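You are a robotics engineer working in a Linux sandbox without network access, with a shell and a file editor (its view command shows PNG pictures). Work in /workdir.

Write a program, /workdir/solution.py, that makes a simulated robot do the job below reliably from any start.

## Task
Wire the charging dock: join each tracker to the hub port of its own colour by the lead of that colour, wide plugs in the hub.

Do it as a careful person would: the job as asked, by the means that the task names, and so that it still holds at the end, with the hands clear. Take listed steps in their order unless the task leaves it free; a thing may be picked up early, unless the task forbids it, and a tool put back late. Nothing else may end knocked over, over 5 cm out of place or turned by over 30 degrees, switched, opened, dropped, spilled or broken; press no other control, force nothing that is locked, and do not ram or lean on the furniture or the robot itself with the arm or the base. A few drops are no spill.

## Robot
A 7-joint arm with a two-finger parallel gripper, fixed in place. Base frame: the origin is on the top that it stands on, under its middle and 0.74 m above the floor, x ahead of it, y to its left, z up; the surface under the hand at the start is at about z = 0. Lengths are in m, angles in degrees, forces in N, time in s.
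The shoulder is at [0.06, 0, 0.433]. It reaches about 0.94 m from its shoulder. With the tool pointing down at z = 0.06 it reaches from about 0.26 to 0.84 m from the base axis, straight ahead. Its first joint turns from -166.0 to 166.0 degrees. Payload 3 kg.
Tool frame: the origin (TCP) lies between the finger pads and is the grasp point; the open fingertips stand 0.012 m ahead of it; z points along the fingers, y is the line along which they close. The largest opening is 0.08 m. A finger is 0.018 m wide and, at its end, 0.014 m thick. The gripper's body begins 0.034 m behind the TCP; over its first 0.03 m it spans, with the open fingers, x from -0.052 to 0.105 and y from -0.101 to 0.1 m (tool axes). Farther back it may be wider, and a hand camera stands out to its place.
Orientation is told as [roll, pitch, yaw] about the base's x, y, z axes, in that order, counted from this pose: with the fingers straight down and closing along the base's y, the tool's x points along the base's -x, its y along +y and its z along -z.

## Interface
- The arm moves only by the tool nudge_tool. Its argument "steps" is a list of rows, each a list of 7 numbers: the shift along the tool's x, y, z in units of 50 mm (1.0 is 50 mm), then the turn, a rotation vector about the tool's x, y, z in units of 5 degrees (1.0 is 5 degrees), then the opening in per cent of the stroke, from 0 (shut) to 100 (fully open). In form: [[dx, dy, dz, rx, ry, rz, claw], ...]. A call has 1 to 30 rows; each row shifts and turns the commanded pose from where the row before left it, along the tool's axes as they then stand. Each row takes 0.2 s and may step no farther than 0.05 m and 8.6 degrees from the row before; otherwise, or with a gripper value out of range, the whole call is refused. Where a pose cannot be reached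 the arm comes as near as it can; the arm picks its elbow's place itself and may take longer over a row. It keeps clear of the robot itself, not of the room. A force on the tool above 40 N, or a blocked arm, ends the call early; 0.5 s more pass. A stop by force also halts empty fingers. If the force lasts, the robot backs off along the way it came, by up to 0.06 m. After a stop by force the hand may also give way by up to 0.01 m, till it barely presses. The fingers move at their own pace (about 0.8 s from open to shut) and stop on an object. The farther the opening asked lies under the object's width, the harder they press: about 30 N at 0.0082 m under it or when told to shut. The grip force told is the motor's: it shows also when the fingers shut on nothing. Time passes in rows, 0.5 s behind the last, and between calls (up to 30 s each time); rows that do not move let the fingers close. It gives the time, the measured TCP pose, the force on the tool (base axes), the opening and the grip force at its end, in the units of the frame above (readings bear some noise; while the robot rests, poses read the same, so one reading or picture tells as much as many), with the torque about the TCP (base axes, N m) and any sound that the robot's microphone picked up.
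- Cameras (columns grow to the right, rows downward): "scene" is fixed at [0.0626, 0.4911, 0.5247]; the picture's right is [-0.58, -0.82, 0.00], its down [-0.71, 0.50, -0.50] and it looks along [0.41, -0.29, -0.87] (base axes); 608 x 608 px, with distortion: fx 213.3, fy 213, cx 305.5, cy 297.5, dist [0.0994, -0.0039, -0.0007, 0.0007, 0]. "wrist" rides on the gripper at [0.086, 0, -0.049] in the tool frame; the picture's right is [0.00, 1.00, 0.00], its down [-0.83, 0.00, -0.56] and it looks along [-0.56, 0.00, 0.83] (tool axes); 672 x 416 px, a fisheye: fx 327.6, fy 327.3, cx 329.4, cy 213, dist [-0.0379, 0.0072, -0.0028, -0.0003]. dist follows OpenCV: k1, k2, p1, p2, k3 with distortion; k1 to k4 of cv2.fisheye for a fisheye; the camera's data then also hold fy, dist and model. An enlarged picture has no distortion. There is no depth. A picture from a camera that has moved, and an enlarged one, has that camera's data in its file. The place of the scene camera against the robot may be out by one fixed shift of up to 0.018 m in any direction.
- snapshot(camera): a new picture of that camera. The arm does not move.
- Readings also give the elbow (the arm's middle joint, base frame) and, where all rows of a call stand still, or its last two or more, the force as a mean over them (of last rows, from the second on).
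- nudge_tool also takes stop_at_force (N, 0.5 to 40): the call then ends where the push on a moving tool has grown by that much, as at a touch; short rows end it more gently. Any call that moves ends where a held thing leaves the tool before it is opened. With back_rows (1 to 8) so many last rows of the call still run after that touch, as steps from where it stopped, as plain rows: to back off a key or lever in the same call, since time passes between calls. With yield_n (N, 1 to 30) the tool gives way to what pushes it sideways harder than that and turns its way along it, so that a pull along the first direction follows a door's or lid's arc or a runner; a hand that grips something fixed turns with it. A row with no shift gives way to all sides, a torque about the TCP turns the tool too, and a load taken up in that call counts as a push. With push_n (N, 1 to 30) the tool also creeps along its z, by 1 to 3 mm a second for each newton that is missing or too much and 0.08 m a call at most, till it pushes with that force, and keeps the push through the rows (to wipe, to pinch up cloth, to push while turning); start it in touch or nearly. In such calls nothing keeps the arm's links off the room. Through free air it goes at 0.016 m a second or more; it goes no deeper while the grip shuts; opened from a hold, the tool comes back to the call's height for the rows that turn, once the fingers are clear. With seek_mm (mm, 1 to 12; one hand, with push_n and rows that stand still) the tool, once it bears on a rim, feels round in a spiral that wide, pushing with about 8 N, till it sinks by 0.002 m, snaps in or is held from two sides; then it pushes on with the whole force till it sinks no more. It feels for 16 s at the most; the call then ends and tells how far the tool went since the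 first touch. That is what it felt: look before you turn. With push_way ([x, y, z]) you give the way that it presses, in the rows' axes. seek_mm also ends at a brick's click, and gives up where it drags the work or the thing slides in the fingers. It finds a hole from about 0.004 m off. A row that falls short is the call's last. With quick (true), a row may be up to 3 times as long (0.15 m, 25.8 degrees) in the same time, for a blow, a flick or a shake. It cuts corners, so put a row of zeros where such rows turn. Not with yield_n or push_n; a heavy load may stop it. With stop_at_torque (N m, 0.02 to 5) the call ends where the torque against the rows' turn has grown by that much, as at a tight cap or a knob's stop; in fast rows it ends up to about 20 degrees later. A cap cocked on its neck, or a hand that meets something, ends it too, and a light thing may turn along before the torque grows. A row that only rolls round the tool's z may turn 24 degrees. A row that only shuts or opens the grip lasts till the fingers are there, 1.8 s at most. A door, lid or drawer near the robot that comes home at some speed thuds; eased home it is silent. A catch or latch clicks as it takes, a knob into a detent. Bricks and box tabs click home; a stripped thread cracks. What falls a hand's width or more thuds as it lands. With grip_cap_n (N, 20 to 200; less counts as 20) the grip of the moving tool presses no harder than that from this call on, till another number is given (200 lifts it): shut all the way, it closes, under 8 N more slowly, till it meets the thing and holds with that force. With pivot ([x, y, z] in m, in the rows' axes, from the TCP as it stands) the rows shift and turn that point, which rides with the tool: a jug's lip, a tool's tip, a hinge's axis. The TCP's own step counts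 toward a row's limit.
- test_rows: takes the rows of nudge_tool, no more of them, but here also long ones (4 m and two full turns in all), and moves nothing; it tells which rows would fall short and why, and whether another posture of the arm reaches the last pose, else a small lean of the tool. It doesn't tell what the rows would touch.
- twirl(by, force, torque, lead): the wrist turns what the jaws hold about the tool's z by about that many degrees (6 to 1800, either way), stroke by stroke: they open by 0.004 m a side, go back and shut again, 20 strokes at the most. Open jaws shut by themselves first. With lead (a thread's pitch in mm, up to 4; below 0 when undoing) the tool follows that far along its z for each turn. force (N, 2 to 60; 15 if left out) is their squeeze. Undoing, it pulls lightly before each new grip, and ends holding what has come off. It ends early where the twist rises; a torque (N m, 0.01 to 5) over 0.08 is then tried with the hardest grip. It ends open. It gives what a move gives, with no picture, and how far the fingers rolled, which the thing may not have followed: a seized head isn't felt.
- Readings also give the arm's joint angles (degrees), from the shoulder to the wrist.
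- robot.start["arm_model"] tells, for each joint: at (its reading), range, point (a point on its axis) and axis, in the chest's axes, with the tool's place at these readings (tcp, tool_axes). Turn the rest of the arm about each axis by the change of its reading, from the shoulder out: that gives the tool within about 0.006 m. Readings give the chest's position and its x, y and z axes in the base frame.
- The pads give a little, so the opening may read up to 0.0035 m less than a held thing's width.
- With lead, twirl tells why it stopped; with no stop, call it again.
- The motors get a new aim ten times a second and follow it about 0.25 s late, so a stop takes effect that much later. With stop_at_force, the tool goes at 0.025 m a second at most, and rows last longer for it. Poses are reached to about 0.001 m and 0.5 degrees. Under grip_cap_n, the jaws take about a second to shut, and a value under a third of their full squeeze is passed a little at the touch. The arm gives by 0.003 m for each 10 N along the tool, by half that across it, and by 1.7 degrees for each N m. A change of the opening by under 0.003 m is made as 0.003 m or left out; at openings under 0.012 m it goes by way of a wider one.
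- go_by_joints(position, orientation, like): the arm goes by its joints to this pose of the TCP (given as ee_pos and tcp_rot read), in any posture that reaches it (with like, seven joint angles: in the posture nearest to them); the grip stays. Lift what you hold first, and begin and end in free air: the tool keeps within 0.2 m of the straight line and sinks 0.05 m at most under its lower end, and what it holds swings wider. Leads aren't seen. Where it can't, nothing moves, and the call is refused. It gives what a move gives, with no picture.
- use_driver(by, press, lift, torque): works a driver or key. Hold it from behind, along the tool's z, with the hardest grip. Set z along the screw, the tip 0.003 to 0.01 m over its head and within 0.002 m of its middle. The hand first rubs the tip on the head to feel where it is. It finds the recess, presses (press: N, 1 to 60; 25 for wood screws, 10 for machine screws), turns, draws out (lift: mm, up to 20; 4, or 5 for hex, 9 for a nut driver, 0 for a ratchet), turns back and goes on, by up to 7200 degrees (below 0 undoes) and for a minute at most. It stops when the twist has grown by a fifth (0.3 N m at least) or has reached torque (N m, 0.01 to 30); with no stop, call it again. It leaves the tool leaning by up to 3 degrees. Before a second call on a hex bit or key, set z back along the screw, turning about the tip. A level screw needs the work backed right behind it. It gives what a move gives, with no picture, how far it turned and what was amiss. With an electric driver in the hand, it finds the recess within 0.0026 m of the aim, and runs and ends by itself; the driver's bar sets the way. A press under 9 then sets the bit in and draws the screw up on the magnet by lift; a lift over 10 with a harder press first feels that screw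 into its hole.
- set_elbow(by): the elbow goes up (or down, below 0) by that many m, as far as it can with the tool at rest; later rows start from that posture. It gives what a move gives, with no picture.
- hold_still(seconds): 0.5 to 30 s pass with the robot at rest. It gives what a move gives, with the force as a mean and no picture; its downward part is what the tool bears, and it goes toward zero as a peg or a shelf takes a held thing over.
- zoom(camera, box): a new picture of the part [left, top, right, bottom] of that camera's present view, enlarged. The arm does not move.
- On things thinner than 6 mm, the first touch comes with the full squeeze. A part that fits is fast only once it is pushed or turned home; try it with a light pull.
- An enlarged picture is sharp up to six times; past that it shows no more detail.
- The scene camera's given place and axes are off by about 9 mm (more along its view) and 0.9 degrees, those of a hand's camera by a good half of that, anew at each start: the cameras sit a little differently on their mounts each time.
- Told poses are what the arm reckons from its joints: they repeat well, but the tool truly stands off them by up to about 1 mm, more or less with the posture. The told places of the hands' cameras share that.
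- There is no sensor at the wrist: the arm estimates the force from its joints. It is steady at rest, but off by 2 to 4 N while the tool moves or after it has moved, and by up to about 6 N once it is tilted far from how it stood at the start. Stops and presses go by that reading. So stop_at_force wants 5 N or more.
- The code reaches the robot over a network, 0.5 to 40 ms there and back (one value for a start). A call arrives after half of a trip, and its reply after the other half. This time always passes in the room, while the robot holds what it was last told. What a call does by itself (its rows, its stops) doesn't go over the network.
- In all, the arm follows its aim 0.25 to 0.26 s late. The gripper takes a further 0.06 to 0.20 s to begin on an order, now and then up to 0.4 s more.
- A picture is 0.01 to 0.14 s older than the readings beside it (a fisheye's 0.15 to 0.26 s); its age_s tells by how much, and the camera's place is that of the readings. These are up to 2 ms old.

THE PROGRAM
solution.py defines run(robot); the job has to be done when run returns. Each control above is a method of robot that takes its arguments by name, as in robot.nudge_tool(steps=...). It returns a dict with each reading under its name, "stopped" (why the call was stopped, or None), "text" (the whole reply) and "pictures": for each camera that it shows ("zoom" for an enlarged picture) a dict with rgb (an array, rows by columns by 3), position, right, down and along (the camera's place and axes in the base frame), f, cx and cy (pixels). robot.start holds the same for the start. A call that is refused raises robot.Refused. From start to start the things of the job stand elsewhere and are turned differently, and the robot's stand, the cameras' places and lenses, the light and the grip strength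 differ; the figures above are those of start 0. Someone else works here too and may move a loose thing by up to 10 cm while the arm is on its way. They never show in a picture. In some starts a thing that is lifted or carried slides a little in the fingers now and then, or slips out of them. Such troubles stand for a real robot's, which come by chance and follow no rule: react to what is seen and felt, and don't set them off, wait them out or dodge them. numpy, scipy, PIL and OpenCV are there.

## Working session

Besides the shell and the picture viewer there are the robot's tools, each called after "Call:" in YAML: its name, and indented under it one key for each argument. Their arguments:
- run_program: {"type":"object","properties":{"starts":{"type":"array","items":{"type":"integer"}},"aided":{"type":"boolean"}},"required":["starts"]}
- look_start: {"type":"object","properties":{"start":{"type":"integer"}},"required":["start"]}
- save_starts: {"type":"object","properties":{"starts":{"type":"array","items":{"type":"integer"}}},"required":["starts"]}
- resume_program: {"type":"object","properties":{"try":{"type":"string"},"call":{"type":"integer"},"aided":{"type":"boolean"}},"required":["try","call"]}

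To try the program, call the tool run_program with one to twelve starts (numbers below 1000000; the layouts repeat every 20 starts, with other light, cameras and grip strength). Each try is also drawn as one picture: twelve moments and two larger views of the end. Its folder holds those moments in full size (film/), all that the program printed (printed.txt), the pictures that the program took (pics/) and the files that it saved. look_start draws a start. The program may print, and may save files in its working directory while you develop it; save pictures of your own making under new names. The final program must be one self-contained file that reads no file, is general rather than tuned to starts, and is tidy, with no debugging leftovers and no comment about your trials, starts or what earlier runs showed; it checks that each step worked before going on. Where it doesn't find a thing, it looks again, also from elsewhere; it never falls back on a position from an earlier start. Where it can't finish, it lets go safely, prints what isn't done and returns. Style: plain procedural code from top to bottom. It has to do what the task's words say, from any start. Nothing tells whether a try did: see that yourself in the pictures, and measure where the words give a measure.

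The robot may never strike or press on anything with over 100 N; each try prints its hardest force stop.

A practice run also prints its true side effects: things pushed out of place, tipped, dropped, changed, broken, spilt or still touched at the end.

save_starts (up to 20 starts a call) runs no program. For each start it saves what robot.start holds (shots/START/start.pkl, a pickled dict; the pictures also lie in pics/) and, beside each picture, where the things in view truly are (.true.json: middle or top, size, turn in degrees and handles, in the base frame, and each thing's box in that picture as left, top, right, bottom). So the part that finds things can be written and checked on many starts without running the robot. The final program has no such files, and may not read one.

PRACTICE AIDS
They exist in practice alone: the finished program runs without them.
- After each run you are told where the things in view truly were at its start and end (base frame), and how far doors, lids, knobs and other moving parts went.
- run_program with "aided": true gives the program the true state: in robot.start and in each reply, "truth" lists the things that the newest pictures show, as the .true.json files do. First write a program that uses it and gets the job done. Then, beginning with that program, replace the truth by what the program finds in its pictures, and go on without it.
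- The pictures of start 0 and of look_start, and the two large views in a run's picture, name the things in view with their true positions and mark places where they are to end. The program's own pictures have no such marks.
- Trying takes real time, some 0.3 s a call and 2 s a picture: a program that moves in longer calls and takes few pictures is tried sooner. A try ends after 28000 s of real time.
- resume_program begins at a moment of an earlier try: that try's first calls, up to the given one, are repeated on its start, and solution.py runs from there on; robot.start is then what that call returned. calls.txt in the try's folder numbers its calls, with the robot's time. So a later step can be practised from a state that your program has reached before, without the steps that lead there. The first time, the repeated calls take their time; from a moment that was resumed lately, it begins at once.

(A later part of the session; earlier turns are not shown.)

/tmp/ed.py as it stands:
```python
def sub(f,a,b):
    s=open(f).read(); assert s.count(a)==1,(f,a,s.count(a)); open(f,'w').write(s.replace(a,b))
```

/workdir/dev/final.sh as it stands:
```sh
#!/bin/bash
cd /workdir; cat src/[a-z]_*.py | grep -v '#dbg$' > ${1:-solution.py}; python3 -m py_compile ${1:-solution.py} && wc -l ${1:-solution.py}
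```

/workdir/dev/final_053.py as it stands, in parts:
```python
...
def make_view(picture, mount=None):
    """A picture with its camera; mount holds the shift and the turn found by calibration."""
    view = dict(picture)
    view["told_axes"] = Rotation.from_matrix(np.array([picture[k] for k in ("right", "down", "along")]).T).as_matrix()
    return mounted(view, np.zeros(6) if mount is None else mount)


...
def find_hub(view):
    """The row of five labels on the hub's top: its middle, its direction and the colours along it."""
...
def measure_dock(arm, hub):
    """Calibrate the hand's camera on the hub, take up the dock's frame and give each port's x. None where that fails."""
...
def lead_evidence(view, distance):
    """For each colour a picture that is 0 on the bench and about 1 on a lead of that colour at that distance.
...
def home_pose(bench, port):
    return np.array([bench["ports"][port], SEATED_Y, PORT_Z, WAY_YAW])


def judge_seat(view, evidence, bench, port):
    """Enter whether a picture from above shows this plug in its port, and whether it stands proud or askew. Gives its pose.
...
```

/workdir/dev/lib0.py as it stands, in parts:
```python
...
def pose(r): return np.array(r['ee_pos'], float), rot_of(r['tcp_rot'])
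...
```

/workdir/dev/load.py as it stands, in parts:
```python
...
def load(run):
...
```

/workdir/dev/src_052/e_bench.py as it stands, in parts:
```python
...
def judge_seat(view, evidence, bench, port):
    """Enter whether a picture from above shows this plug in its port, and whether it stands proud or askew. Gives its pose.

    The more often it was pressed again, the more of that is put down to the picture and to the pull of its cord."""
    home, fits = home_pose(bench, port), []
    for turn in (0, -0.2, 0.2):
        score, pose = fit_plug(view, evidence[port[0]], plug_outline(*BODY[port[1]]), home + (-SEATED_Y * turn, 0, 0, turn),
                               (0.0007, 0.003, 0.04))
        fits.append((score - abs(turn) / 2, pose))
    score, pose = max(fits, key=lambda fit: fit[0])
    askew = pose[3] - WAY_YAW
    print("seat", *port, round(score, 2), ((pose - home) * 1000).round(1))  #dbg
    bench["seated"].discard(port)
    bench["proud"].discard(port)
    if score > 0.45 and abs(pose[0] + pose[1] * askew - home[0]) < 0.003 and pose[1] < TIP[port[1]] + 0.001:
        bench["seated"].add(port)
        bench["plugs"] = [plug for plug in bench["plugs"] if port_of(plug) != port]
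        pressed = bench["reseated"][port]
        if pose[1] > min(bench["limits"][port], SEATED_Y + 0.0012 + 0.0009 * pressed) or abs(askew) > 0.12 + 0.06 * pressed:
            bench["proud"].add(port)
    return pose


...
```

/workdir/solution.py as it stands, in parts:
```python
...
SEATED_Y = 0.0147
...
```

```bash
cd /workdir && cat runs/053_start450/pics/254_zoom.json; cat > dev/endseat.py <<'E'
"""offline: final seat readings of final-form runs"""
import sys,glob,json
exec(open('dev/final_053.py').read())
np.set_printoptions(suppress=True,linewidth=200,legacy='1.25')
def pic(f):
    j=json.load(open(f[:-4]+'.json')); j=j.get('camera',j) if isinstance(j.get('camera'),dict) else j
    p={k:(np.array(v) if isinstance(v,list) and k!='dist' else v) for k,v in j.items()}
    p['rgb']=cv2.imread(f)[:,:,::-1].copy(); return p
for run_dir in sys.argv[1:]:
    fs=sorted(glob.glob(run_dir+'/pics/*.png')); zs=[f for f in fs if 'zoom' in f]
    hub=None
    for f in fs[:6]:
        hub=hub or find_hub(make_view(pic(f)))
    it=iter(zs); look=lambda *a:make_view(pic(next(it))); camera_to=lambda *a:True
    arm={}
    def work_from(arm,o,F): arm['origin'],arm['frame']=o,F
    ports=measure_dock(arm,hub)
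    if not ports: print(run_dir,'no cal'); continue
    bench={"ports":ports,"seated":set(),"proud":set(),"plugs":[],"reseated":dict.fromkeys(ports,0),"limits":dict.fromkeys(ports,1.0)}
    out={}
    for f in zs[-3:]:
        v=make_view(pic(f),arm['mount']); v=dict(v,centre=(v['centre']-arm['origin'])@arm['frame'],axes=arm['frame'].T@v['axes'])
        ev=lead_evidence(v,v['centre'][2])
        for p in ports:
            d=abs(ports[p]-v['centre'][0])
            if d<0.1 and d<out.get(p,(9,))[0]: out[p]=(d,(judge_seat(v,ev,bench,p)-home_pose(bench,p))[1]*1000)
    print(run_dir[5:],np.round(arm['origin'][1],4),' '.join(f"{p[0][0]}{p[1][0]} {out[p][1]:+.1f}" for p in sorted(out)))
E
python3 dev/endseat.py runs/053_start4*
```

```text
{"position": [0.1429, 0.3051, 0.221], "right": [-1.0, 0.0018, -0.0062], "down": [0.0006, 0.9788, 0.205], "along": [0.0064, 0.205, -0.9788], "f": 403.9, "cx": 334.4, "cy": 390.0, "age_s": 0.241}053_start440 0.2714 bn -1.2 bw -0.4 gn -1.1 gw +0.2 rn -0.8 rw -0.9 wn -1.0 ww -0.9 yn -0.5 yw -0.5
053_start441 0.2703 bn -0.5 bw -1.4 gn -1.7 gw -0.9 rn -2.7 rw -1.2 wn -1.7 ww -1.2 yn -0.6 yw +0.0
053_start442 0.2712 bn -0.2 bw -1.0 gn -0.5 gw -1.4 rn +0.5 rw -1.2 wn -1.3 ww -1.1 yn -0.2 yw +0.1
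053_start443 0.2209 bn +0.4 bw -1.0 gw -0.8 rn +0.1 rw +0.2 ww -1.0 yn +0.7 yw +0.4
053_start444 0.2716 bn -0.6 bw -0.2 gn -0.5 gw -0.7 rn -0.7 rw -0.7 wn -1.1 ww -0.7 yn +0.4 yw +0.4
053_start445 0.2706 bn -0.4 bw +0.4 gn -0.7 gw +0.2 rn -0.4 rw -0.2 wn -1.2 ww -0.9 yn +0.0 yw -0.1
053_start446 0.2216 bw -0.7 gn -0.8 gw -1.0 rn -0.2 rw -1.1 wn -1.2 ww -0.8 yn +0.6 yw +0.6
053_start447 0.2715 bw -0.7 gn -0.7 gw -0.4 rn +0.2 rw -0.8 wn -0.9 ww -0.5 yn +0.3 yw +0.7
053_start448 0.2216 bn -1.1 bw -0.7 gn -0.5 gw -1.6 rn -3.6 rw -1.1 wn -1.0 ww -1.4 yn -0.5 yw -1.0
053_start449 0.222 bn -1.4 bw -0.5 gn -1.1 gw -1.2 rn -0.7 rw -0.8 wn -1.4 ww -0.6 yn -0.3 yw +0.5
053_start450 0.2704 bn -1.3 bw -1.0 gn +0.8 gw -1.0 rn -0.8 rw -1.1 wn -1.4 ww -0.8 yn -0.1 yw -0.5
053_start451 0.2709 bn -0.8 bw -0.7 gn -1.2 gw -0.8 rn -0.8 rw -0.8 wn -0.8 ww -0.8 yn -0.1 yw +0.1
```

```bash
cd /workdir && cat /tmp/ed.py && python3 - <<'E'
import sys; sys.path.insert(0,'/tmp')
from ed import sub
sub('src/e_bench.py','''        pressed = bench["reseated"][port]
        if pose[1] > min(bench["limits"][port], SEATED_Y + 0.0012 + 0.0009 * pressed) or abs(askew) > 0.12 + 0.06 * pressed:
''','''        pressed, limit = bench["reseated"][port], bench["limits"][port]
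        flush = min(limit - 0.0013, SEATED_Y + 0.0012) + 0.0009 * pressed
        if pose[1] > min(limit, flush) or abs(askew) > 0.12 + 0.06 * pressed:
''')
E
dev/final.sh && diff solution.py dev/final_053.py
```

```text
def sub(f,a,b):
    s=open(f).read(); assert s.count(a)==1,(f,a,s.count(a)); open(f,'w').write(s.replace(a,b))
1831 solution.py
967,969c967,968
<         pressed, limit = bench["reseated"][port], bench["limits"][port]
<         flush = min(limit - 0.0013, SEATED_Y + 0.0012) + 0.0009 * pressed
<         if pose[1] > min(limit, flush) or abs(askew) > 0.12 + 0.06 * pressed:
---
>         pressed = bench["reseated"][port]
>         if pose[1] > min(bench["limits"][port], SEATED_Y + 0.0012 + 0.0009 * pressed) or abs(askew) > 0.12 + 0.06 * pressed:
```

Call:
run_program:
  starts: [450,452,453,454,455,456,457,458,459,460,461,462]
  aided: false

```text
start 450: the program ran to its end; ended at 362 s after 230 calls; force stops 0; side effects: none; picture: runs/056_start450/film.png
truly, at the start (base frame, m): red lead middle [0.599, 0.448, 0.002]; wide red plug middle [0.572, 0.347, 0.005], turned 148.0 degrees; narrow red plug middle [0.522, 0.38, 0.005], turned 148.0 degrees; yellow lead middle [0.457, 0.48, 0.002]; wide yellow plug middle [0.467, 0.376, 0.005], turned 169.0 degrees; narrow yellow plug middle [0.408, 0.389, 0.005], turned 169.0 degrees; green lead middle [0.366, 0.363, 0.003]; wide green plug middle [0.442, 0.295, 0.005], turned 169.0 degrees; narrow green plug middle [0.383, 0.308, 0.005], turned 169.0 degrees; blue lead middle [0.329, 0.463, 0.002]; wide blue plug middle [0.344, 0.36, 0.005], turned 171.0 degrees; narrow blue plug middle [0.285, 0.37, 0.005], turned 171.0 degrees; white lead middle [0.08, 0.46, 0.002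]; wide white plug middle [0.131, 0.369, 0.005], turned -167.0 degrees; narrow white plug middle [0.072, 0.357, 0.005], turned -167.0 degrees
truly, at the end (base frame, m): red lead middle [0.42, 0.364, 0.02]; wide red plug middle [0.346, 0.284, 0.034], turned 180.0 degrees; narrow red plug middle [0.492, 0.286, 0.033], turned -178.0 degrees; yellow lead middle [0.47, 0.354, 0.02]; wide yellow plug middle [0.375, 0.285, 0.034], turned 179.0 degrees; narrow yellow plug middle [0.565, 0.286, 0.034], turned -179.0 degrees; green lead middle [0.196, 0.36, 0.018]; wide green plug middle [0.317, 0.285, 0.034], turned -180.0 degrees; narrow green plug middle [0.114, 0.286, 0.034], turned 177.0 degrees; blue lead middle [0.345, 0.374, 0.015]; wide blue plug middle [0.432, 0.285, 0.033], turned -179.0 degrees; narrow blue plug middle [0.257, 0.286, 0.034], turned 179.0 degrees; white lead middle [0.294, 0.366, 0.023]; wide white plug middle [0.404, 0.285, 0.034], turned -180.0 degrees; narrow white plug middle [0.185, 0.286, 0.034], turned -180.0 degrees
All five leads are plugged in.

start 452: the program ran to its end; ended at 428 s after 281 calls; force stops 0; side effects: none; picture: runs/056_start452/film.png
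truly, at the start (base frame, m): red lead middle [0.546, 0.437, 0.003]; wide red plug middle [0.608, 0.361, 0.005], turned -162.0 degrees; narrow red plug middle [0.555, 0.328, 0.005], turned -163.0 degrees; yellow lead middle [0.498, 0.455, 0.003]; wide yellow plug middle [0.496, 0.351, 0.005], turned 166.0 degrees; narrow yellow plug middle [0.441, 0.369, 0.005], turned 162.0 degrees; green lead middle [0.393, 0.397, 0.002]; wide green plug middle [0.415, 0.296, 0.005], turned 176.0 degrees; narrow green plug middle [0.356, 0.301, 0.005], turned 176.0 degrees; blue lead middle [0.225, 0.413, 0.002]; wide blue plug middle [0.253, 0.313, 0.005], turned 178.0 degrees; narrow blue plug middle [0.193, 0.316, 0.005], turned 178.0 degrees; white lead middle [0.104, 0.513, 0.002]; wide white plug middle [0.162, 0.426, 0.005], turned -163.0 degrees; narrow white plug middle [0.104, 0.41, 0.005], turned -163.0 degrees
truly, at the end (base frame, m): red lead middle [0.43, 0.367, 0.024]; wide red plug middle [0.346, 0.285, 0.034], turned 180.0 degrees; narrow red plug middle [0.493, 0.286, 0.034], turned -179.0 degrees; yellow lead middle [0.47, 0.35, 0.021]; wide yellow plug middle [0.376, 0.285, 0.034], turned 177.0 degrees; narrow yellow plug middle [0.565, 0.286, 0.034], turned -179.0 degrees; green lead middle [0.218, 0.37, 0.016]; wide green plug middle [0.317, 0.285, 0.034], turned -178.0 degrees; narrow green plug middle [0.114, 0.286, 0.033], turned 178.0 degrees; blue lead middle [0.341, 0.374, 0.017]; wide blue plug middle [0.433, 0.285, 0.033], turned -179.0 degrees; narrow blue plug middle [0.257, 0.286, 0.034], turned 179.0 degrees; white lead middle [0.295, 0.367, 0.021]; wide white plug middle [0.404, 0.284, 0.034], turned -180.0 degrees; narrow white plug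 middle [0.185, 0.286, 0.033], turned -179.0 degrees; cooler middle [-0.058, 0.443, 0.053], turned 180.0 degrees
All five leads are plugged in.

start 453: the program ran to its end; ended at 429 s after 256 calls; force stops 0; side effects: none; picture: runs/056_start453/film.png
truly, at the start (base frame, m): red lead middle [0.45, 0.506, 0.002]; wide red plug middle [0.509, 0.421, 0.005], turned -164.0 degrees; narrow red plug middle [0.452, 0.403, 0.005], turned -164.0 degrees; yellow lead middle [0.416, 0.515, 0.003]; wide yellow plug middle [0.4, 0.409, 0.005], turned 156.0 degrees; narrow yellow plug middle [0.348, 0.441, 0.005], turned 156.0 degrees; green lead middle [0.399, 0.416, 0.004]; wide green plug middle [0.446, 0.328, 0.005], turned -164.0 degrees; narrow green plug middle [0.388, 0.313, 0.005], turned -164.0 degrees; blue lead middle [0.232, 0.458, 0.002]; wide blue plug middle [0.275, 0.363, 0.005], turned -171.0 degrees; narrow blue plug middle [0.217, 0.357, 0.005], turned -175.0 degrees; white lead middle [0.181, 0.479, 0.004]; wide white plug middle [0.164, 0.376, 0.005], turned 154.0 degrees; narrow white plug middle [0.111, 0.404, 0.005], turned 154.0 degrees
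truly, at the end (base frame, m): red lead middle [0.42, 0.362, 0.018]; wide red plug middle [0.346, 0.284, 0.034], turned 180.0 degrees; narrow red plug middle [0.493, 0.286, 0.034], turned -179.0 degrees; yellow lead middle [0.463, 0.37, 0.027]; wide yellow plug middle [0.375, 0.285, 0.034], turned -1.0 degrees; narrow yellow plug middle [0.564, 0.286, 0.034], turned -177.0 degrees; green lead middle [0.222, 0.37, 0.016]; wide green plug middle [0.316, 0.285, 0.034], turned -178.0 degrees; narrow green plug middle [0.114, 0.286, 0.034], turned 178.0 degrees; blue lead middle [0.342, 0.373, 0.019]; wide blue plug middle [0.433, 0.284, 0.034], turned -180.0 degrees; narrow blue plug middle [0.257, 0.286, 0.034], turned 179.0 degrees; white lead middle [0.296, 0.367, 0.022]; wide white plug middle [0.404, 0.284, 0.034], turned -180.0 degrees; narrow white plug middle [0.185, 0.287, 0.033], turned -179.0 degrees; cooler middle [-0.058, 0.443, 0.053], turned 180.0 degrees
All five leads are plugged in.

start 454: the program ran to its end; ended at 401 s after 246 calls; force stops 0; side effects: none; picture: runs/056_start454/film.png
truly, at the start (base frame, m): red lead middle [0.543, 0.496, 0.003]; wide red plug middle [0.57, 0.395, 0.005], turned 178.0 degrees; narrow red plug middle [0.51, 0.399, 0.005], turned 178.0 degrees; yellow lead middle [0.508, 0.408, 0.002]; wide yellow plug middle [0.529, 0.306, 0.005], turned 175.0 degrees; narrow yellow plug middle [0.469, 0.313, 0.005], turned 175.0 degrees; green lead middle [0.336, 0.452, 0.002]; wide green plug middle [0.366, 0.352, 0.005], turned 180.0 degrees; narrow green plug middle [0.306, 0.353, 0.005], turned 180.0 degrees; blue lead middle [0.26, 0.431, 0.002]; wide blue plug middle [0.27, 0.327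, 0.005], turned 169.0 degrees; narrow blue plug middle [0.212, 0.34, 0.005], turned 169.0 degrees; white lead middle [0.046, 0.461, 0.002]; wide white plug middle [0.128, 0.398, 0.005], turned -144.0 degrees; narrow white plug middle [0.079, 0.364, 0.005], turned -144.0 degrees
truly, at the end (base frame, m): red lead middle [0.418, 0.364, 0.02]; wide red plug middle [0.346, 0.284, 0.034], turned 180.0 degrees; narrow red plug middle [0.491, 0.286, 0.034], turned -175.0 degrees; yellow lead middle [0.469, 0.353, 0.018]; wide yellow plug middle [0.376, 0.285, 0.034], turned 178.0 degrees; narrow yellow plug middle [0.564, 0.286, 0.033], turned -178.0 degrees; green lead middle [0.219, 0.37, 0.018]; wide green plug middle [0.316, 0.285, 0.034], turned -177.0 degrees; narrow green plug middle [0.114, 0.286, 0.034], turned 178.0 degrees; blue lead middle [0.335, 0.371, 0.02]; wide blue plug middle [0.433, 0.285, 0.034], turned -179.0 degrees; narrow blue plug middle [0.258, 0.286, 0.034], turned 178.0 degrees; white lead middle [0.302, 0.364, 0.017]; wide white plug middle [0.404, 0.284, 0.034], turned -180.0 degrees; narrow white plug middle [0.185, 0.286, 0.033], turned 180.0 degrees; cooler middle [-0.058, 0.443, 0.053], turned 180.0 degrees
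All five leads are plugged in.

start 455: the program ran to its end; ended at 336 s after 218 calls; force stops 0; side effects: none; picture: runs/056_start455/film.png
truly, at the start (base frame, m): red lead middle [0.517, 0.436, 0.002]; wide red plug middle [0.568, 0.345, 0.005], turned -167.0 degrees; narrow red plug middle [0.509, 0.333, 0.005], turned -167.0 degrees; yellow lead middle [0.411, 0.396, 0.002]; wide yellow plug middle [0.465, 0.307, 0.005], turned -164.0 degrees; narrow yellow plug middle [0.407, 0.292, 0.005], turned -166.0 degrees; green lead middle [0.331, 0.413, 0.002]; wide green plug middle [0.344, 0.309, 0.005], turned 167.0 degrees; narrow green plug middle [0.285, 0.322, 0.005], turned 169.0 degrees; blue lead middle [0.193, 0.42, 0.002]; wide blue plug middle [0.233, 0.324, 0.005], turned -175.0 degrees; narrow blue plug middle [0.173, 0.319, 0.005], turned -175.0 degrees; white lead middle [0.116, 0.479, 0.002]; wide white plug middle [0.1, 0.376, 0.005], turned 154.0 degrees; narrow white plug middle [0.046, 0.403, 0.005], turned 154.0 degrees; cooler middle [-0.108, 0.443, 0.053], turned 180.0 degrees
truly, at the end (base frame, m): red lead middle [0.371, 0.363, 0.02]; wide red plug middle [0.296, 0.284, 0.034], turned 180.0 degrees; narrow red plug middle [0.443, 0.286, 0.034], turned -180.0 degrees; yellow lead middle [0.42, 0.352, 0.019]; wide yellow plug middle [0.325, 0.285, 0.034], turned 179.0 degrees; narrow yellow plug middle [0.515, 0.286, 0.034], turned -180.0 degrees; green lead middle [0.169, 0.369, 0.017]; wide green plug middle [0.267, 0.284, 0.034], turned 180.0 degrees; narrow green plug middle [0.064, 0.286, 0.034], turned 176.0 degrees; blue lead middle [0.291, 0.374, 0.016]; wide blue plug middle [0.382,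 0.285, 0.033], turned -178.0 degrees; narrow blue plug middle [0.207, 0.286, 0.034], turned 179.0 degrees; white lead middle [0.246, 0.367, 0.021]; wide white plug middle [0.354, 0.285, 0.033], turned -179.0 degrees; narrow white plug middle [0.135, 0.286, 0.033], turned 180.0 degrees; cooler middle [-0.108, 0.443, 0.053], turned 180.0 degrees
All five leads are plugged in.

start 456: the program ran to its end; ended at 374 s after 250 calls; force stops 0; side effects: none; picture: runs/056_start456/film.png
truly, at the start (base frame, m): red lead middle [0.571, 0.475, 0.002]; wide red plug middle [0.604, 0.376, 0.005], turned -179.0 degrees; narrow red plug middle [0.544, 0.376, 0.005], turned -179.0 degrees; yellow lead middle [0.498, 0.401, 0.002]; wide yellow plug middle [0.51, 0.298, 0.005], turned 170.0 degrees; narrow yellow plug middle [0.451, 0.31, 0.005], turned 170.0 degrees; green lead middle [0.354, 0.394, 0.002]; wide green plug middle [0.381, 0.294, 0.005], turned 179.0 degrees; narrow green plug middle [0.321, 0.296, 0.005], turned 179.0 degrees; blue lead middle [0.276, 0.395, 0.002]; wide blue plug middle [0.285, 0.292, 0.005], turned 168.0 degrees; narrow blue plug middle [0.227, 0.305, 0.005], turned 168.0 degrees; white lead middle [0.046, 0.445, 0.002]; wide white plug middle [0.11, 0.363, 0.005], turned -159.0 degrees; narrow white plug middle [0.054, 0.342, 0.005], turned -159.0 degrees; cooler middle [-0.059, 0.443, 0.053], turned 180.0 degrees
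truly, at the end (base frame, m): red lead middle [0.419, 0.363, 0.02]; wide red plug middle [0.346, 0.285, 0.034], turned 180.0 degrees; narrow red plug middle [0.492, 0.286, 0.034], turned -176.0 degrees; yellow lead middle [0.469, 0.353, 0.019]; wide yellow plug middle [0.375, 0.285, 0.034], turned 180.0 degrees; narrow yellow plug middle [0.564, 0.286, 0.033], turned -177.0 degrees; green lead middle [0.22, 0.371, 0.016]; wide green plug middle [0.316, 0.285, 0.033], turned -178.0 degrees; narrow green plug middle [0.115, 0.287, 0.033], turned 175.0 degrees; blue lead middle [0.344, 0.374, 0.017]; wide blue plug middle [0.433, 0.285, 0.034], turned -180.0 degrees; narrow blue plug middle [0.257, 0.286, 0.034], turned 178.0 degrees; white lead middle [0.296, 0.367, 0.023]; wide white plug middle [0.404, 0.285, 0.034], turned -180.0 degrees; narrow white plug middle [0.185, 0.286, 0.035], turned 180.0 degrees; cooler middle [-0.059, 0.443, 0.053], turned 180.0 degrees
All five leads are plugged in.

start 457: the program ran to its end; ended at 449 s after 282 calls; force stops 0; side effects: none; picture: runs/056_start457/film.png
truly, at the start (base frame, m): red lead middle [0.522, 0.473, 0.003]; wide red plug middle [0.595, 0.4, 0.005], turned -151.0 degrees; narrow red plug middle [0.542, 0.371, 0.005], turned -153.0 degrees; yellow lead middle [0.486, 0.473, 0.003]; wide yellow plug middle [0.489, 0.362, 0.005], turned 172.0 degrees; narrow yellow plug middle [0.436, 0.391, 0.005], turned 170.0 degrees; green lead middle [0.328, 0.407, 0.002]; wide green plug middle [0.375, 0.314, 0.005], turned -170.0 degrees; narrow green plug middle [0.316, 0.305, 0.005], turned -170.0 degrees; blue lead middle [0.238, 0.43, 0.002]; wide blue plug middle [0.268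, 0.33, 0.005], turned 180.0 degrees; narrow blue plug middle [0.208, 0.332, 0.005], turned 180.0 degrees; white lead middle [0.141, 0.42, 0.002]; wide white plug middle [0.136, 0.316, 0.005], turned 161.0 degrees; narrow white plug middle [0.079, 0.337, 0.005], turned 161.0 degrees
truly, at the end (base frame, m): red lead middle [0.427, 0.362, 0.023]; wide red plug middle [0.346, 0.285, 0.034], turned 180.0 degrees; narrow red plug middle [0.493, 0.286, 0.034], turned -179.0 degrees; yellow lead middle [0.46, 0.35, 0.021]; wide yellow plug middle [0.375, 0.285, 0.034], turned 179.0 degrees; narrow yellow plug middle [0.565, 0.286, 0.034], turned -180.0 degrees; green lead middle [0.218, 0.37, 0.016]; wide green plug middle [0.316, 0.285, 0.034], turned -178.0 degrees; narrow green plug middle [0.114, 0.286, 0.034], turned 178.0 degrees; blue lead middle [0.334, 0.371, 0.02]; wide blue plug middle [0.433, 0.285, 0.034], turned -180.0 degrees; narrow blue plug middle [0.257, 0.286, 0.034], turned 180.0 degrees; white lead middle [0.301, 0.365, 0.018]; wide white plug middle [0.404, 0.285, 0.034], turned -180.0 degrees; narrow white plug middle [0.185, 0.286, 0.034], turned 180.0 degrees; cooler middle [-0.059, 0.443, 0.053], turned -180.0 degrees
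All five leads are plugged in.

start 458: the program ran to its end; ended at 378 s after 221 calls; force stops 0; side effects: none; picture: runs/056_start458/film.png
truly, at the start (base frame, m): red lead middle [0.468, 0.53, 0.001]; wide red plug middle [0.504, 0.432, 0.005], turned -177.0 degrees; narrow red plug middle [0.444, 0.431, 0.005], turned -177.0 degrees; yellow lead middle [0.518, 0.409, 0.004]; wide yellow plug middle [0.5, 0.308, 0.005], turned 152.0 degrees; narrow yellow plug middle [0.448, 0.337, 0.005], turned 152.0 degrees; green lead middle [0.299, 0.46, 0.002]; wide green plug middle [0.367, 0.38, 0.005], turned -155.0 degrees; narrow green plug middle [0.312, 0.358, 0.005], turned -157.0 degrees; blue lead middle [0.226, 0.482, 0.003]; wide blue plug middle [0.253, 0.38, 0.005], turned -179.0 degrees; narrow blue plug middle [0.207, 0.387, 0.005], turned -175.0 degrees; white lead middle [0.138, 0.481, 0.002]; wide white plug middle [0.148, 0.376, 0.005], turned 174.0 degrees; narrow white plug middle [0.091, 0.392, 0.005], turned 166.0 degrees; cooler middle [-0.059, 0.443, 0.053], turned -180.0 degrees
truly, at the end (base frame, m): red lead middle [0.421, 0.362, 0.02]; wide red plug middle [0.346, 0.285, 0.034], turned 180.0 degrees; narrow red plug middle [0.493, 0.286, 0.034], turned -180.0 degrees; yellow lead middle [0.473, 0.35, 0.019]; wide yellow plug middle [0.376, 0.285, 0.034], turned 178.0 degrees; narrow yellow plug middle [0.564, 0.286, 0.034], turned -178.0 degrees; green lead middle [0.222, 0.369, 0.017]; wide green plug middle [0.317, 0.285, 0.034], turned -179.0 degrees; narrow green plug middle [0.114, 0.286, 0.034], turned 178.0 degrees; blue lead middle [0.337, 0.372, 0.017]; wide blue plug middle [0.433, 0.285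, 0.034], turned -180.0 degrees; narrow blue plug middle [0.257, 0.286, 0.033], turned 179.0 degrees; white lead middle [0.295, 0.367, 0.02]; wide white plug middle [0.404, 0.285, 0.034], turned -180.0 degrees; narrow white plug middle [0.185, 0.286, 0.033], turned -179.0 degrees; cooler middle [-0.059, 0.443, 0.053], turned -180.0 degrees
All five leads are plugged in.

start 459: the program ran to its end; ended at 414 s after 259 calls; force stops 0; side effects: none; picture: runs/056_start459/film.png
truly, at the start (base frame, m): red lead middle [0.492, 0.482, 0.002]; wide red plug middle [0.573, 0.416, 0.005], turned -146.0 degrees; narrow red plug middle [0.523, 0.384, 0.005], turned -146.0 degrees; yellow lead middle [0.359, 0.519, 0.002]; wide yellow plug middle [0.406, 0.425, 0.005], turned -170.0 degrees; narrow yellow plug middle [0.345, 0.417, 0.005], turned -172.0 degrees; green lead middle [0.392, 0.44, 0.002]; wide green plug middle [0.454, 0.362, 0.005], turned -162.0 degrees; narrow green plug middle [0.4, 0.333, 0.005], turned -159.0 degrees; blue lead middle [0.21, 0.455, 0.002]; wide blue plug middle [0.265, 0.366, 0.005], turned -166.0 degrees; narrow blue plug middle [0.206, 0.352, 0.005], turned -166.0 degrees; white lead middle [0.078, 0.468, 0.002]; wide white plug middle [0.154, 0.397, 0.005], turned -150.0 degrees; narrow white plug middle [0.102, 0.368, 0.005], turned -150.0 degrees
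truly, at the end (base frame, m): red lead middle [0.407, 0.361, 0.026]; wide red plug middle [0.346, 0.284, 0.034], turned 180.0 degrees; narrow red plug middle [0.491, 0.287, 0.033], turned -172.0 degrees; yellow lead middle [0.458, 0.364, 0.026]; wide yellow plug middle [0.375, 0.285, 0.033], turned -180.0 degrees; narrow yellow plug middle [0.564, 0.286, 0.034], turned -178.0 degrees; green lead middle [0.217, 0.366, 0.018]; wide green plug middle [0.317, 0.285, 0.034], turned 180.0 degrees; narrow green plug middle [0.113, 0.286, 0.034], turned 180.0 degrees; blue lead middle [0.345, 0.373, 0.015]; wide blue plug middle [0.433, 0.285, 0.034], turned -179.0 degrees; narrow blue plug middle [0.258, 0.287, 0.033], turned 178.0 degrees; white lead middle [0.308, 0.362, 0.021]; wide white plug middle [0.404, 0.284, 0.034], turned 180.0 degrees; narrow white plug middle [0.185, 0.286, 0.033], turned 180.0 degrees; cooler middle [-0.058, 0.443, 0.053], turned 180.0 degrees
All five leads are plugged in.

start 460: the program ran to its end; ended at 362 s after 235 calls; force stops 0; side effects: none; picture: runs/056_start460/film.png
truly, at the start (base frame, m): red lead middle [0.527, 0.468, 0.002]; wide red plug middle [0.518, 0.364, 0.005], turned 158.0 degrees; narrow red plug middle [0.463, 0.388, 0.005], turned 158.0 degrees; yellow lead middle [0.43, 0.399, 0.002]; wide yellow plug middle [0.417, 0.294, 0.005], turned 153.0 degrees; narrow yellow plug middle [0.364, 0.322, 0.005], turned 153.0 degrees; green lead middle [0.208, 0.436, 0.002]; wide green plug middle [0.264, 0.346, 0.005], turned -163.0 degrees; narrow green plug middle [0.205, 0.336, 0.005], turned -166.0 degrees; blue lead middle [0.127, 0.479, 0.002]; wide blue plug middle [0.142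, 0.379, 0.005], turned 173.0 degrees; narrow blue plug middle [0.095, 0.383, 0.005], turned 172.0 degrees; white lead middle [0.001, 0.424, 0.002]; wide white plug middle [0.04, 0.328, 0.005], turned -175.0 degrees; narrow white plug middle [-0.02, 0.324, 0.005], turned -175.0 degrees; cooler middle [-0.158, 0.443, 0.053], turned 180.0 degrees
truly, at the end (base frame, m): red lead middle [0.32, 0.363, 0.019]; wide red plug middle [0.246, 0.285, 0.034], turned 180.0 degrees; narrow red plug middle [0.392, 0.286, 0.034], turned -177.0 degrees; yellow lead middle [0.37, 0.353, 0.017]; wide yellow plug middle [0.275, 0.285, 0.033], turned 179.0 degrees; narrow yellow plug middle [0.464, 0.286, 0.034], turned -178.0 degrees; green lead middle [0.132, 0.364, 0.02]; wide green plug middle [0.217, 0.285, 0.034], turned 180.0 degrees; narrow green plug middle [0.014, 0.286, 0.034], turned 179.0 degrees; blue lead middle [0.218, 0.358, 0.021]; wide blue plug middle [0.332, 0.286, 0.033], turned -176.0 degrees; narrow blue plug middle [0.156, 0.286, 0.034], turned -178.0 degrees; white lead middle [0.196, 0.365, 0.019]; wide white plug middle [0.304, 0.284, 0.034], turned -180.0 degrees; narrow white plug middle [0.085, 0.286, 0.035], turned 180.0 degrees; cooler middle [-0.158, 0.443, 0.053], turned 180.0 degrees
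All five leads are plugged in.

start 461: the program ran to its end; ended at 358 s after 208 calls; force stops 2, the hardest at 40 N; side effects: none; picture: runs/056_start461/film.png
truly, at the start (base frame, m): red lead middle [0.59, 0.426, 0.002]; wide red plug middle [0.608, 0.323, 0.005], turned 173.0 degrees; narrow red plug middle [0.548, 0.332, 0.005], turned 173.0 degrees; yellow lead middle [0.445, 0.454, 0.002]; wide yellow plug middle [0.486, 0.358, 0.005], turned -174.0 degrees; narrow yellow plug middle [0.427, 0.353, 0.005], turned -174.0 degrees; green lead middle [0.304, 0.458, 0.003]; wide green plug middle [0.361, 0.371, 0.005], turned -164.0 degrees; narrow green plug middle [0.303, 0.356, 0.005], turned -165.0 degrees; blue lead middle [0.281, 0.451, 0.004]; wide blue plug middle [0.255, 0.334, 0.005], turned 159.0 degrees; narrow blue plug middle [0.207, 0.402, 0.005], turned 155.0 degrees; white lead middle [0.133, 0.425, 0.002]; wide white plug middle [0.157, 0.324, 0.005], turned 177.0 degrees; narrow white plug middle [0.098, 0.329, 0.005], turned 177.0 degrees; cooler middle [-0.058, 0.443, 0.053], turned 180.0 degrees
truly, at the end (base frame, m): red lead middle [0.421, 0.363, 0.02]; wide red plug middle [0.346, 0.285, 0.034], turned 180.0 degrees; narrow red plug middle [0.493, 0.286, 0.034], turned -180.0 degrees; yellow lead middle [0.47, 0.353, 0.019]; wide yellow plug middle [0.375, 0.284, 0.034], turned 180.0 degrees; narrow yellow plug middle [0.564, 0.286, 0.034], turned -178.0 degrees; green lead middle [0.216, 0.37, 0.018]; wide green plug middle [0.317, 0.285, 0.034], turned -179.0 degrees; narrow green plug middle [0.114, 0.286, 0.034], turned 178.0 degrees; blue lead middle [0.346, 0.374, 0.015]; wide blue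 plug middle [0.433, 0.285, 0.034], turned -179.0 degrees; narrow blue plug middle [0.257, 0.286, 0.033], turned 179.0 degrees; white lead middle [0.294, 0.366, 0.022]; wide white plug middle [0.404, 0.285, 0.034], turned -179.0 degrees; narrow white plug middle [0.185, 0.286, 0.035], turned -178.0 degrees; cooler middle [-0.058, 0.443, 0.053], turned 180.0 degrees
All five leads are plugged in.

start 462: the program ran to its end; ended at 373 s after 235 calls; force stops 0; side effects: none; picture: runs/056_start462/film.png
truly, at the start (base frame, m): red lead middle [0.381, 0.537, 0.0]; wide red plug middle [0.411, 0.438, 0.005], turned -180.0 degrees; narrow red plug middle [0.351, 0.439, 0.005], turned -180.0 degrees; yellow lead middle [0.427, 0.41, 0.004]; wide yellow plug middle [0.441, 0.309, 0.005], turned 171.0 degrees; narrow yellow plug middle [0.382, 0.319, 0.005], turned 171.0 degrees; green lead middle [0.283, 0.427, 0.002]; wide green plug middle [0.25, 0.329, 0.005], turned 145.0 degrees; narrow green plug middle [0.202, 0.364, 0.005], turned 145.0 degrees; blue lead middle [0.11, 0.455, 0.002]; wide blue plug middle [0.143, 0.356, 0.005], turned -179.0 degrees; narrow blue plug middle [0.083, 0.356, 0.005], turned -179.0 degrees; white lead middle [0.012, 0.473, 0.002]; wide white plug middle [0.046, 0.375, 0.005], turned -178.0 degrees; narrow white plug middle [-0.014, 0.374, 0.005], turned -178.0 degrees
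truly, at the end (base frame, m): red lead middle [0.318, 0.364, 0.019]; wide red plug middle [0.246, 0.285, 0.034], turned 179.0 degrees; narrow red plug middle [0.392, 0.286, 0.033], turned -177.0 degrees; yellow lead middle [0.379, 0.368, 0.017]; wide yellow plug middle [0.275, 0.285, 0.033], turned 179.0 degrees; narrow yellow plug middle [0.465, 0.286, 0.034], turned 1.0 degrees; green lead middle [0.121, 0.37, 0.017]; wide green plug middle [0.217, 0.284, 0.034], turned 180.0 degrees; narrow green plug middle [0.014, 0.287, 0.033], turned 177.0 degrees; blue lead middle [0.241, 0.373, 0.019]; wide blue plug middle [0.333, 0.285, 0.034], turned -179.0 degrees; narrow blue plug middle [0.157, 0.286, 0.034], turned 180.0 degrees; white lead middle [0.195, 0.367, 0.022]; wide white plug middle [0.304, 0.284, 0.034], turned -180.0 degrees; narrow white plug middle [0.085, 0.286, 0.034], turned 180.0 degrees; cooler middle [-0.158, 0.443, 0.053], turned 180.0 degrees
All five leads are plugged in.
```

```bash
cd /workdir && python3 - <<'E'
import glob,cv2,numpy as np
ims=[]
for d in sorted(glob.glob('runs/056_start*')):
    im=cv2.imread(d+'/film.png')[600:900,660:1280].copy(); cv2.putText(im,d[-3:],(5,290),0,0.9,(0,0,255),2); ims.append(im)
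cv2.imwrite('/tmp/m.png',np.vstack([np.hstack(ims[i:i+3]) for i in range(0,12,3)]))
E
grep -viE 'nudge_tool$|zoom$|test_rows$|snapshot$' runs/056_start461/calls.txt | head; cat runs/056_start461/printed.txt
cmp solution.py runs/056_start462/solution.py && echo same; grep -nE 'dbg|pickle|open\(|truth' solution.py; cp solution.py dev/final_056.py; cp -r src dev/src_056
```

```text
All five leads are plugged in.
same
```

View /tmp/m.png

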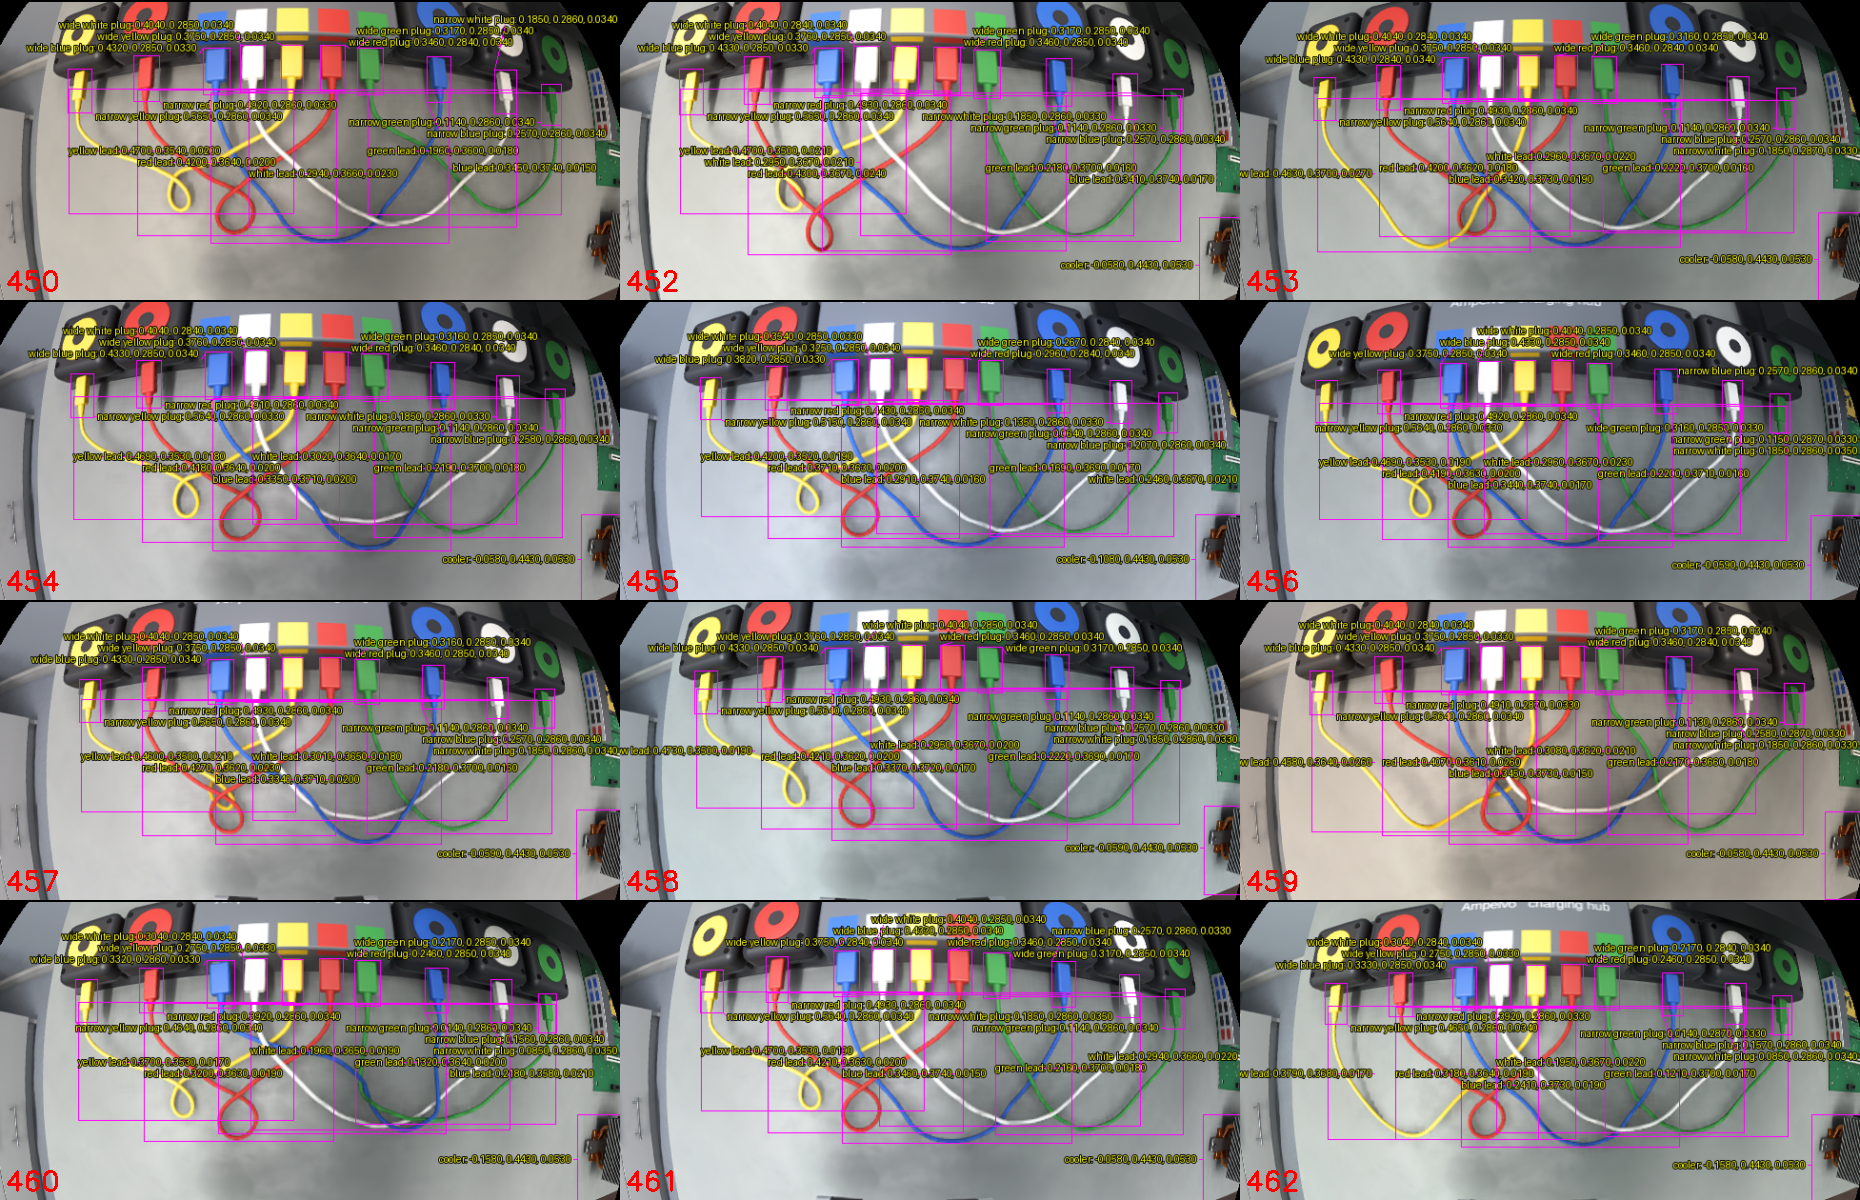

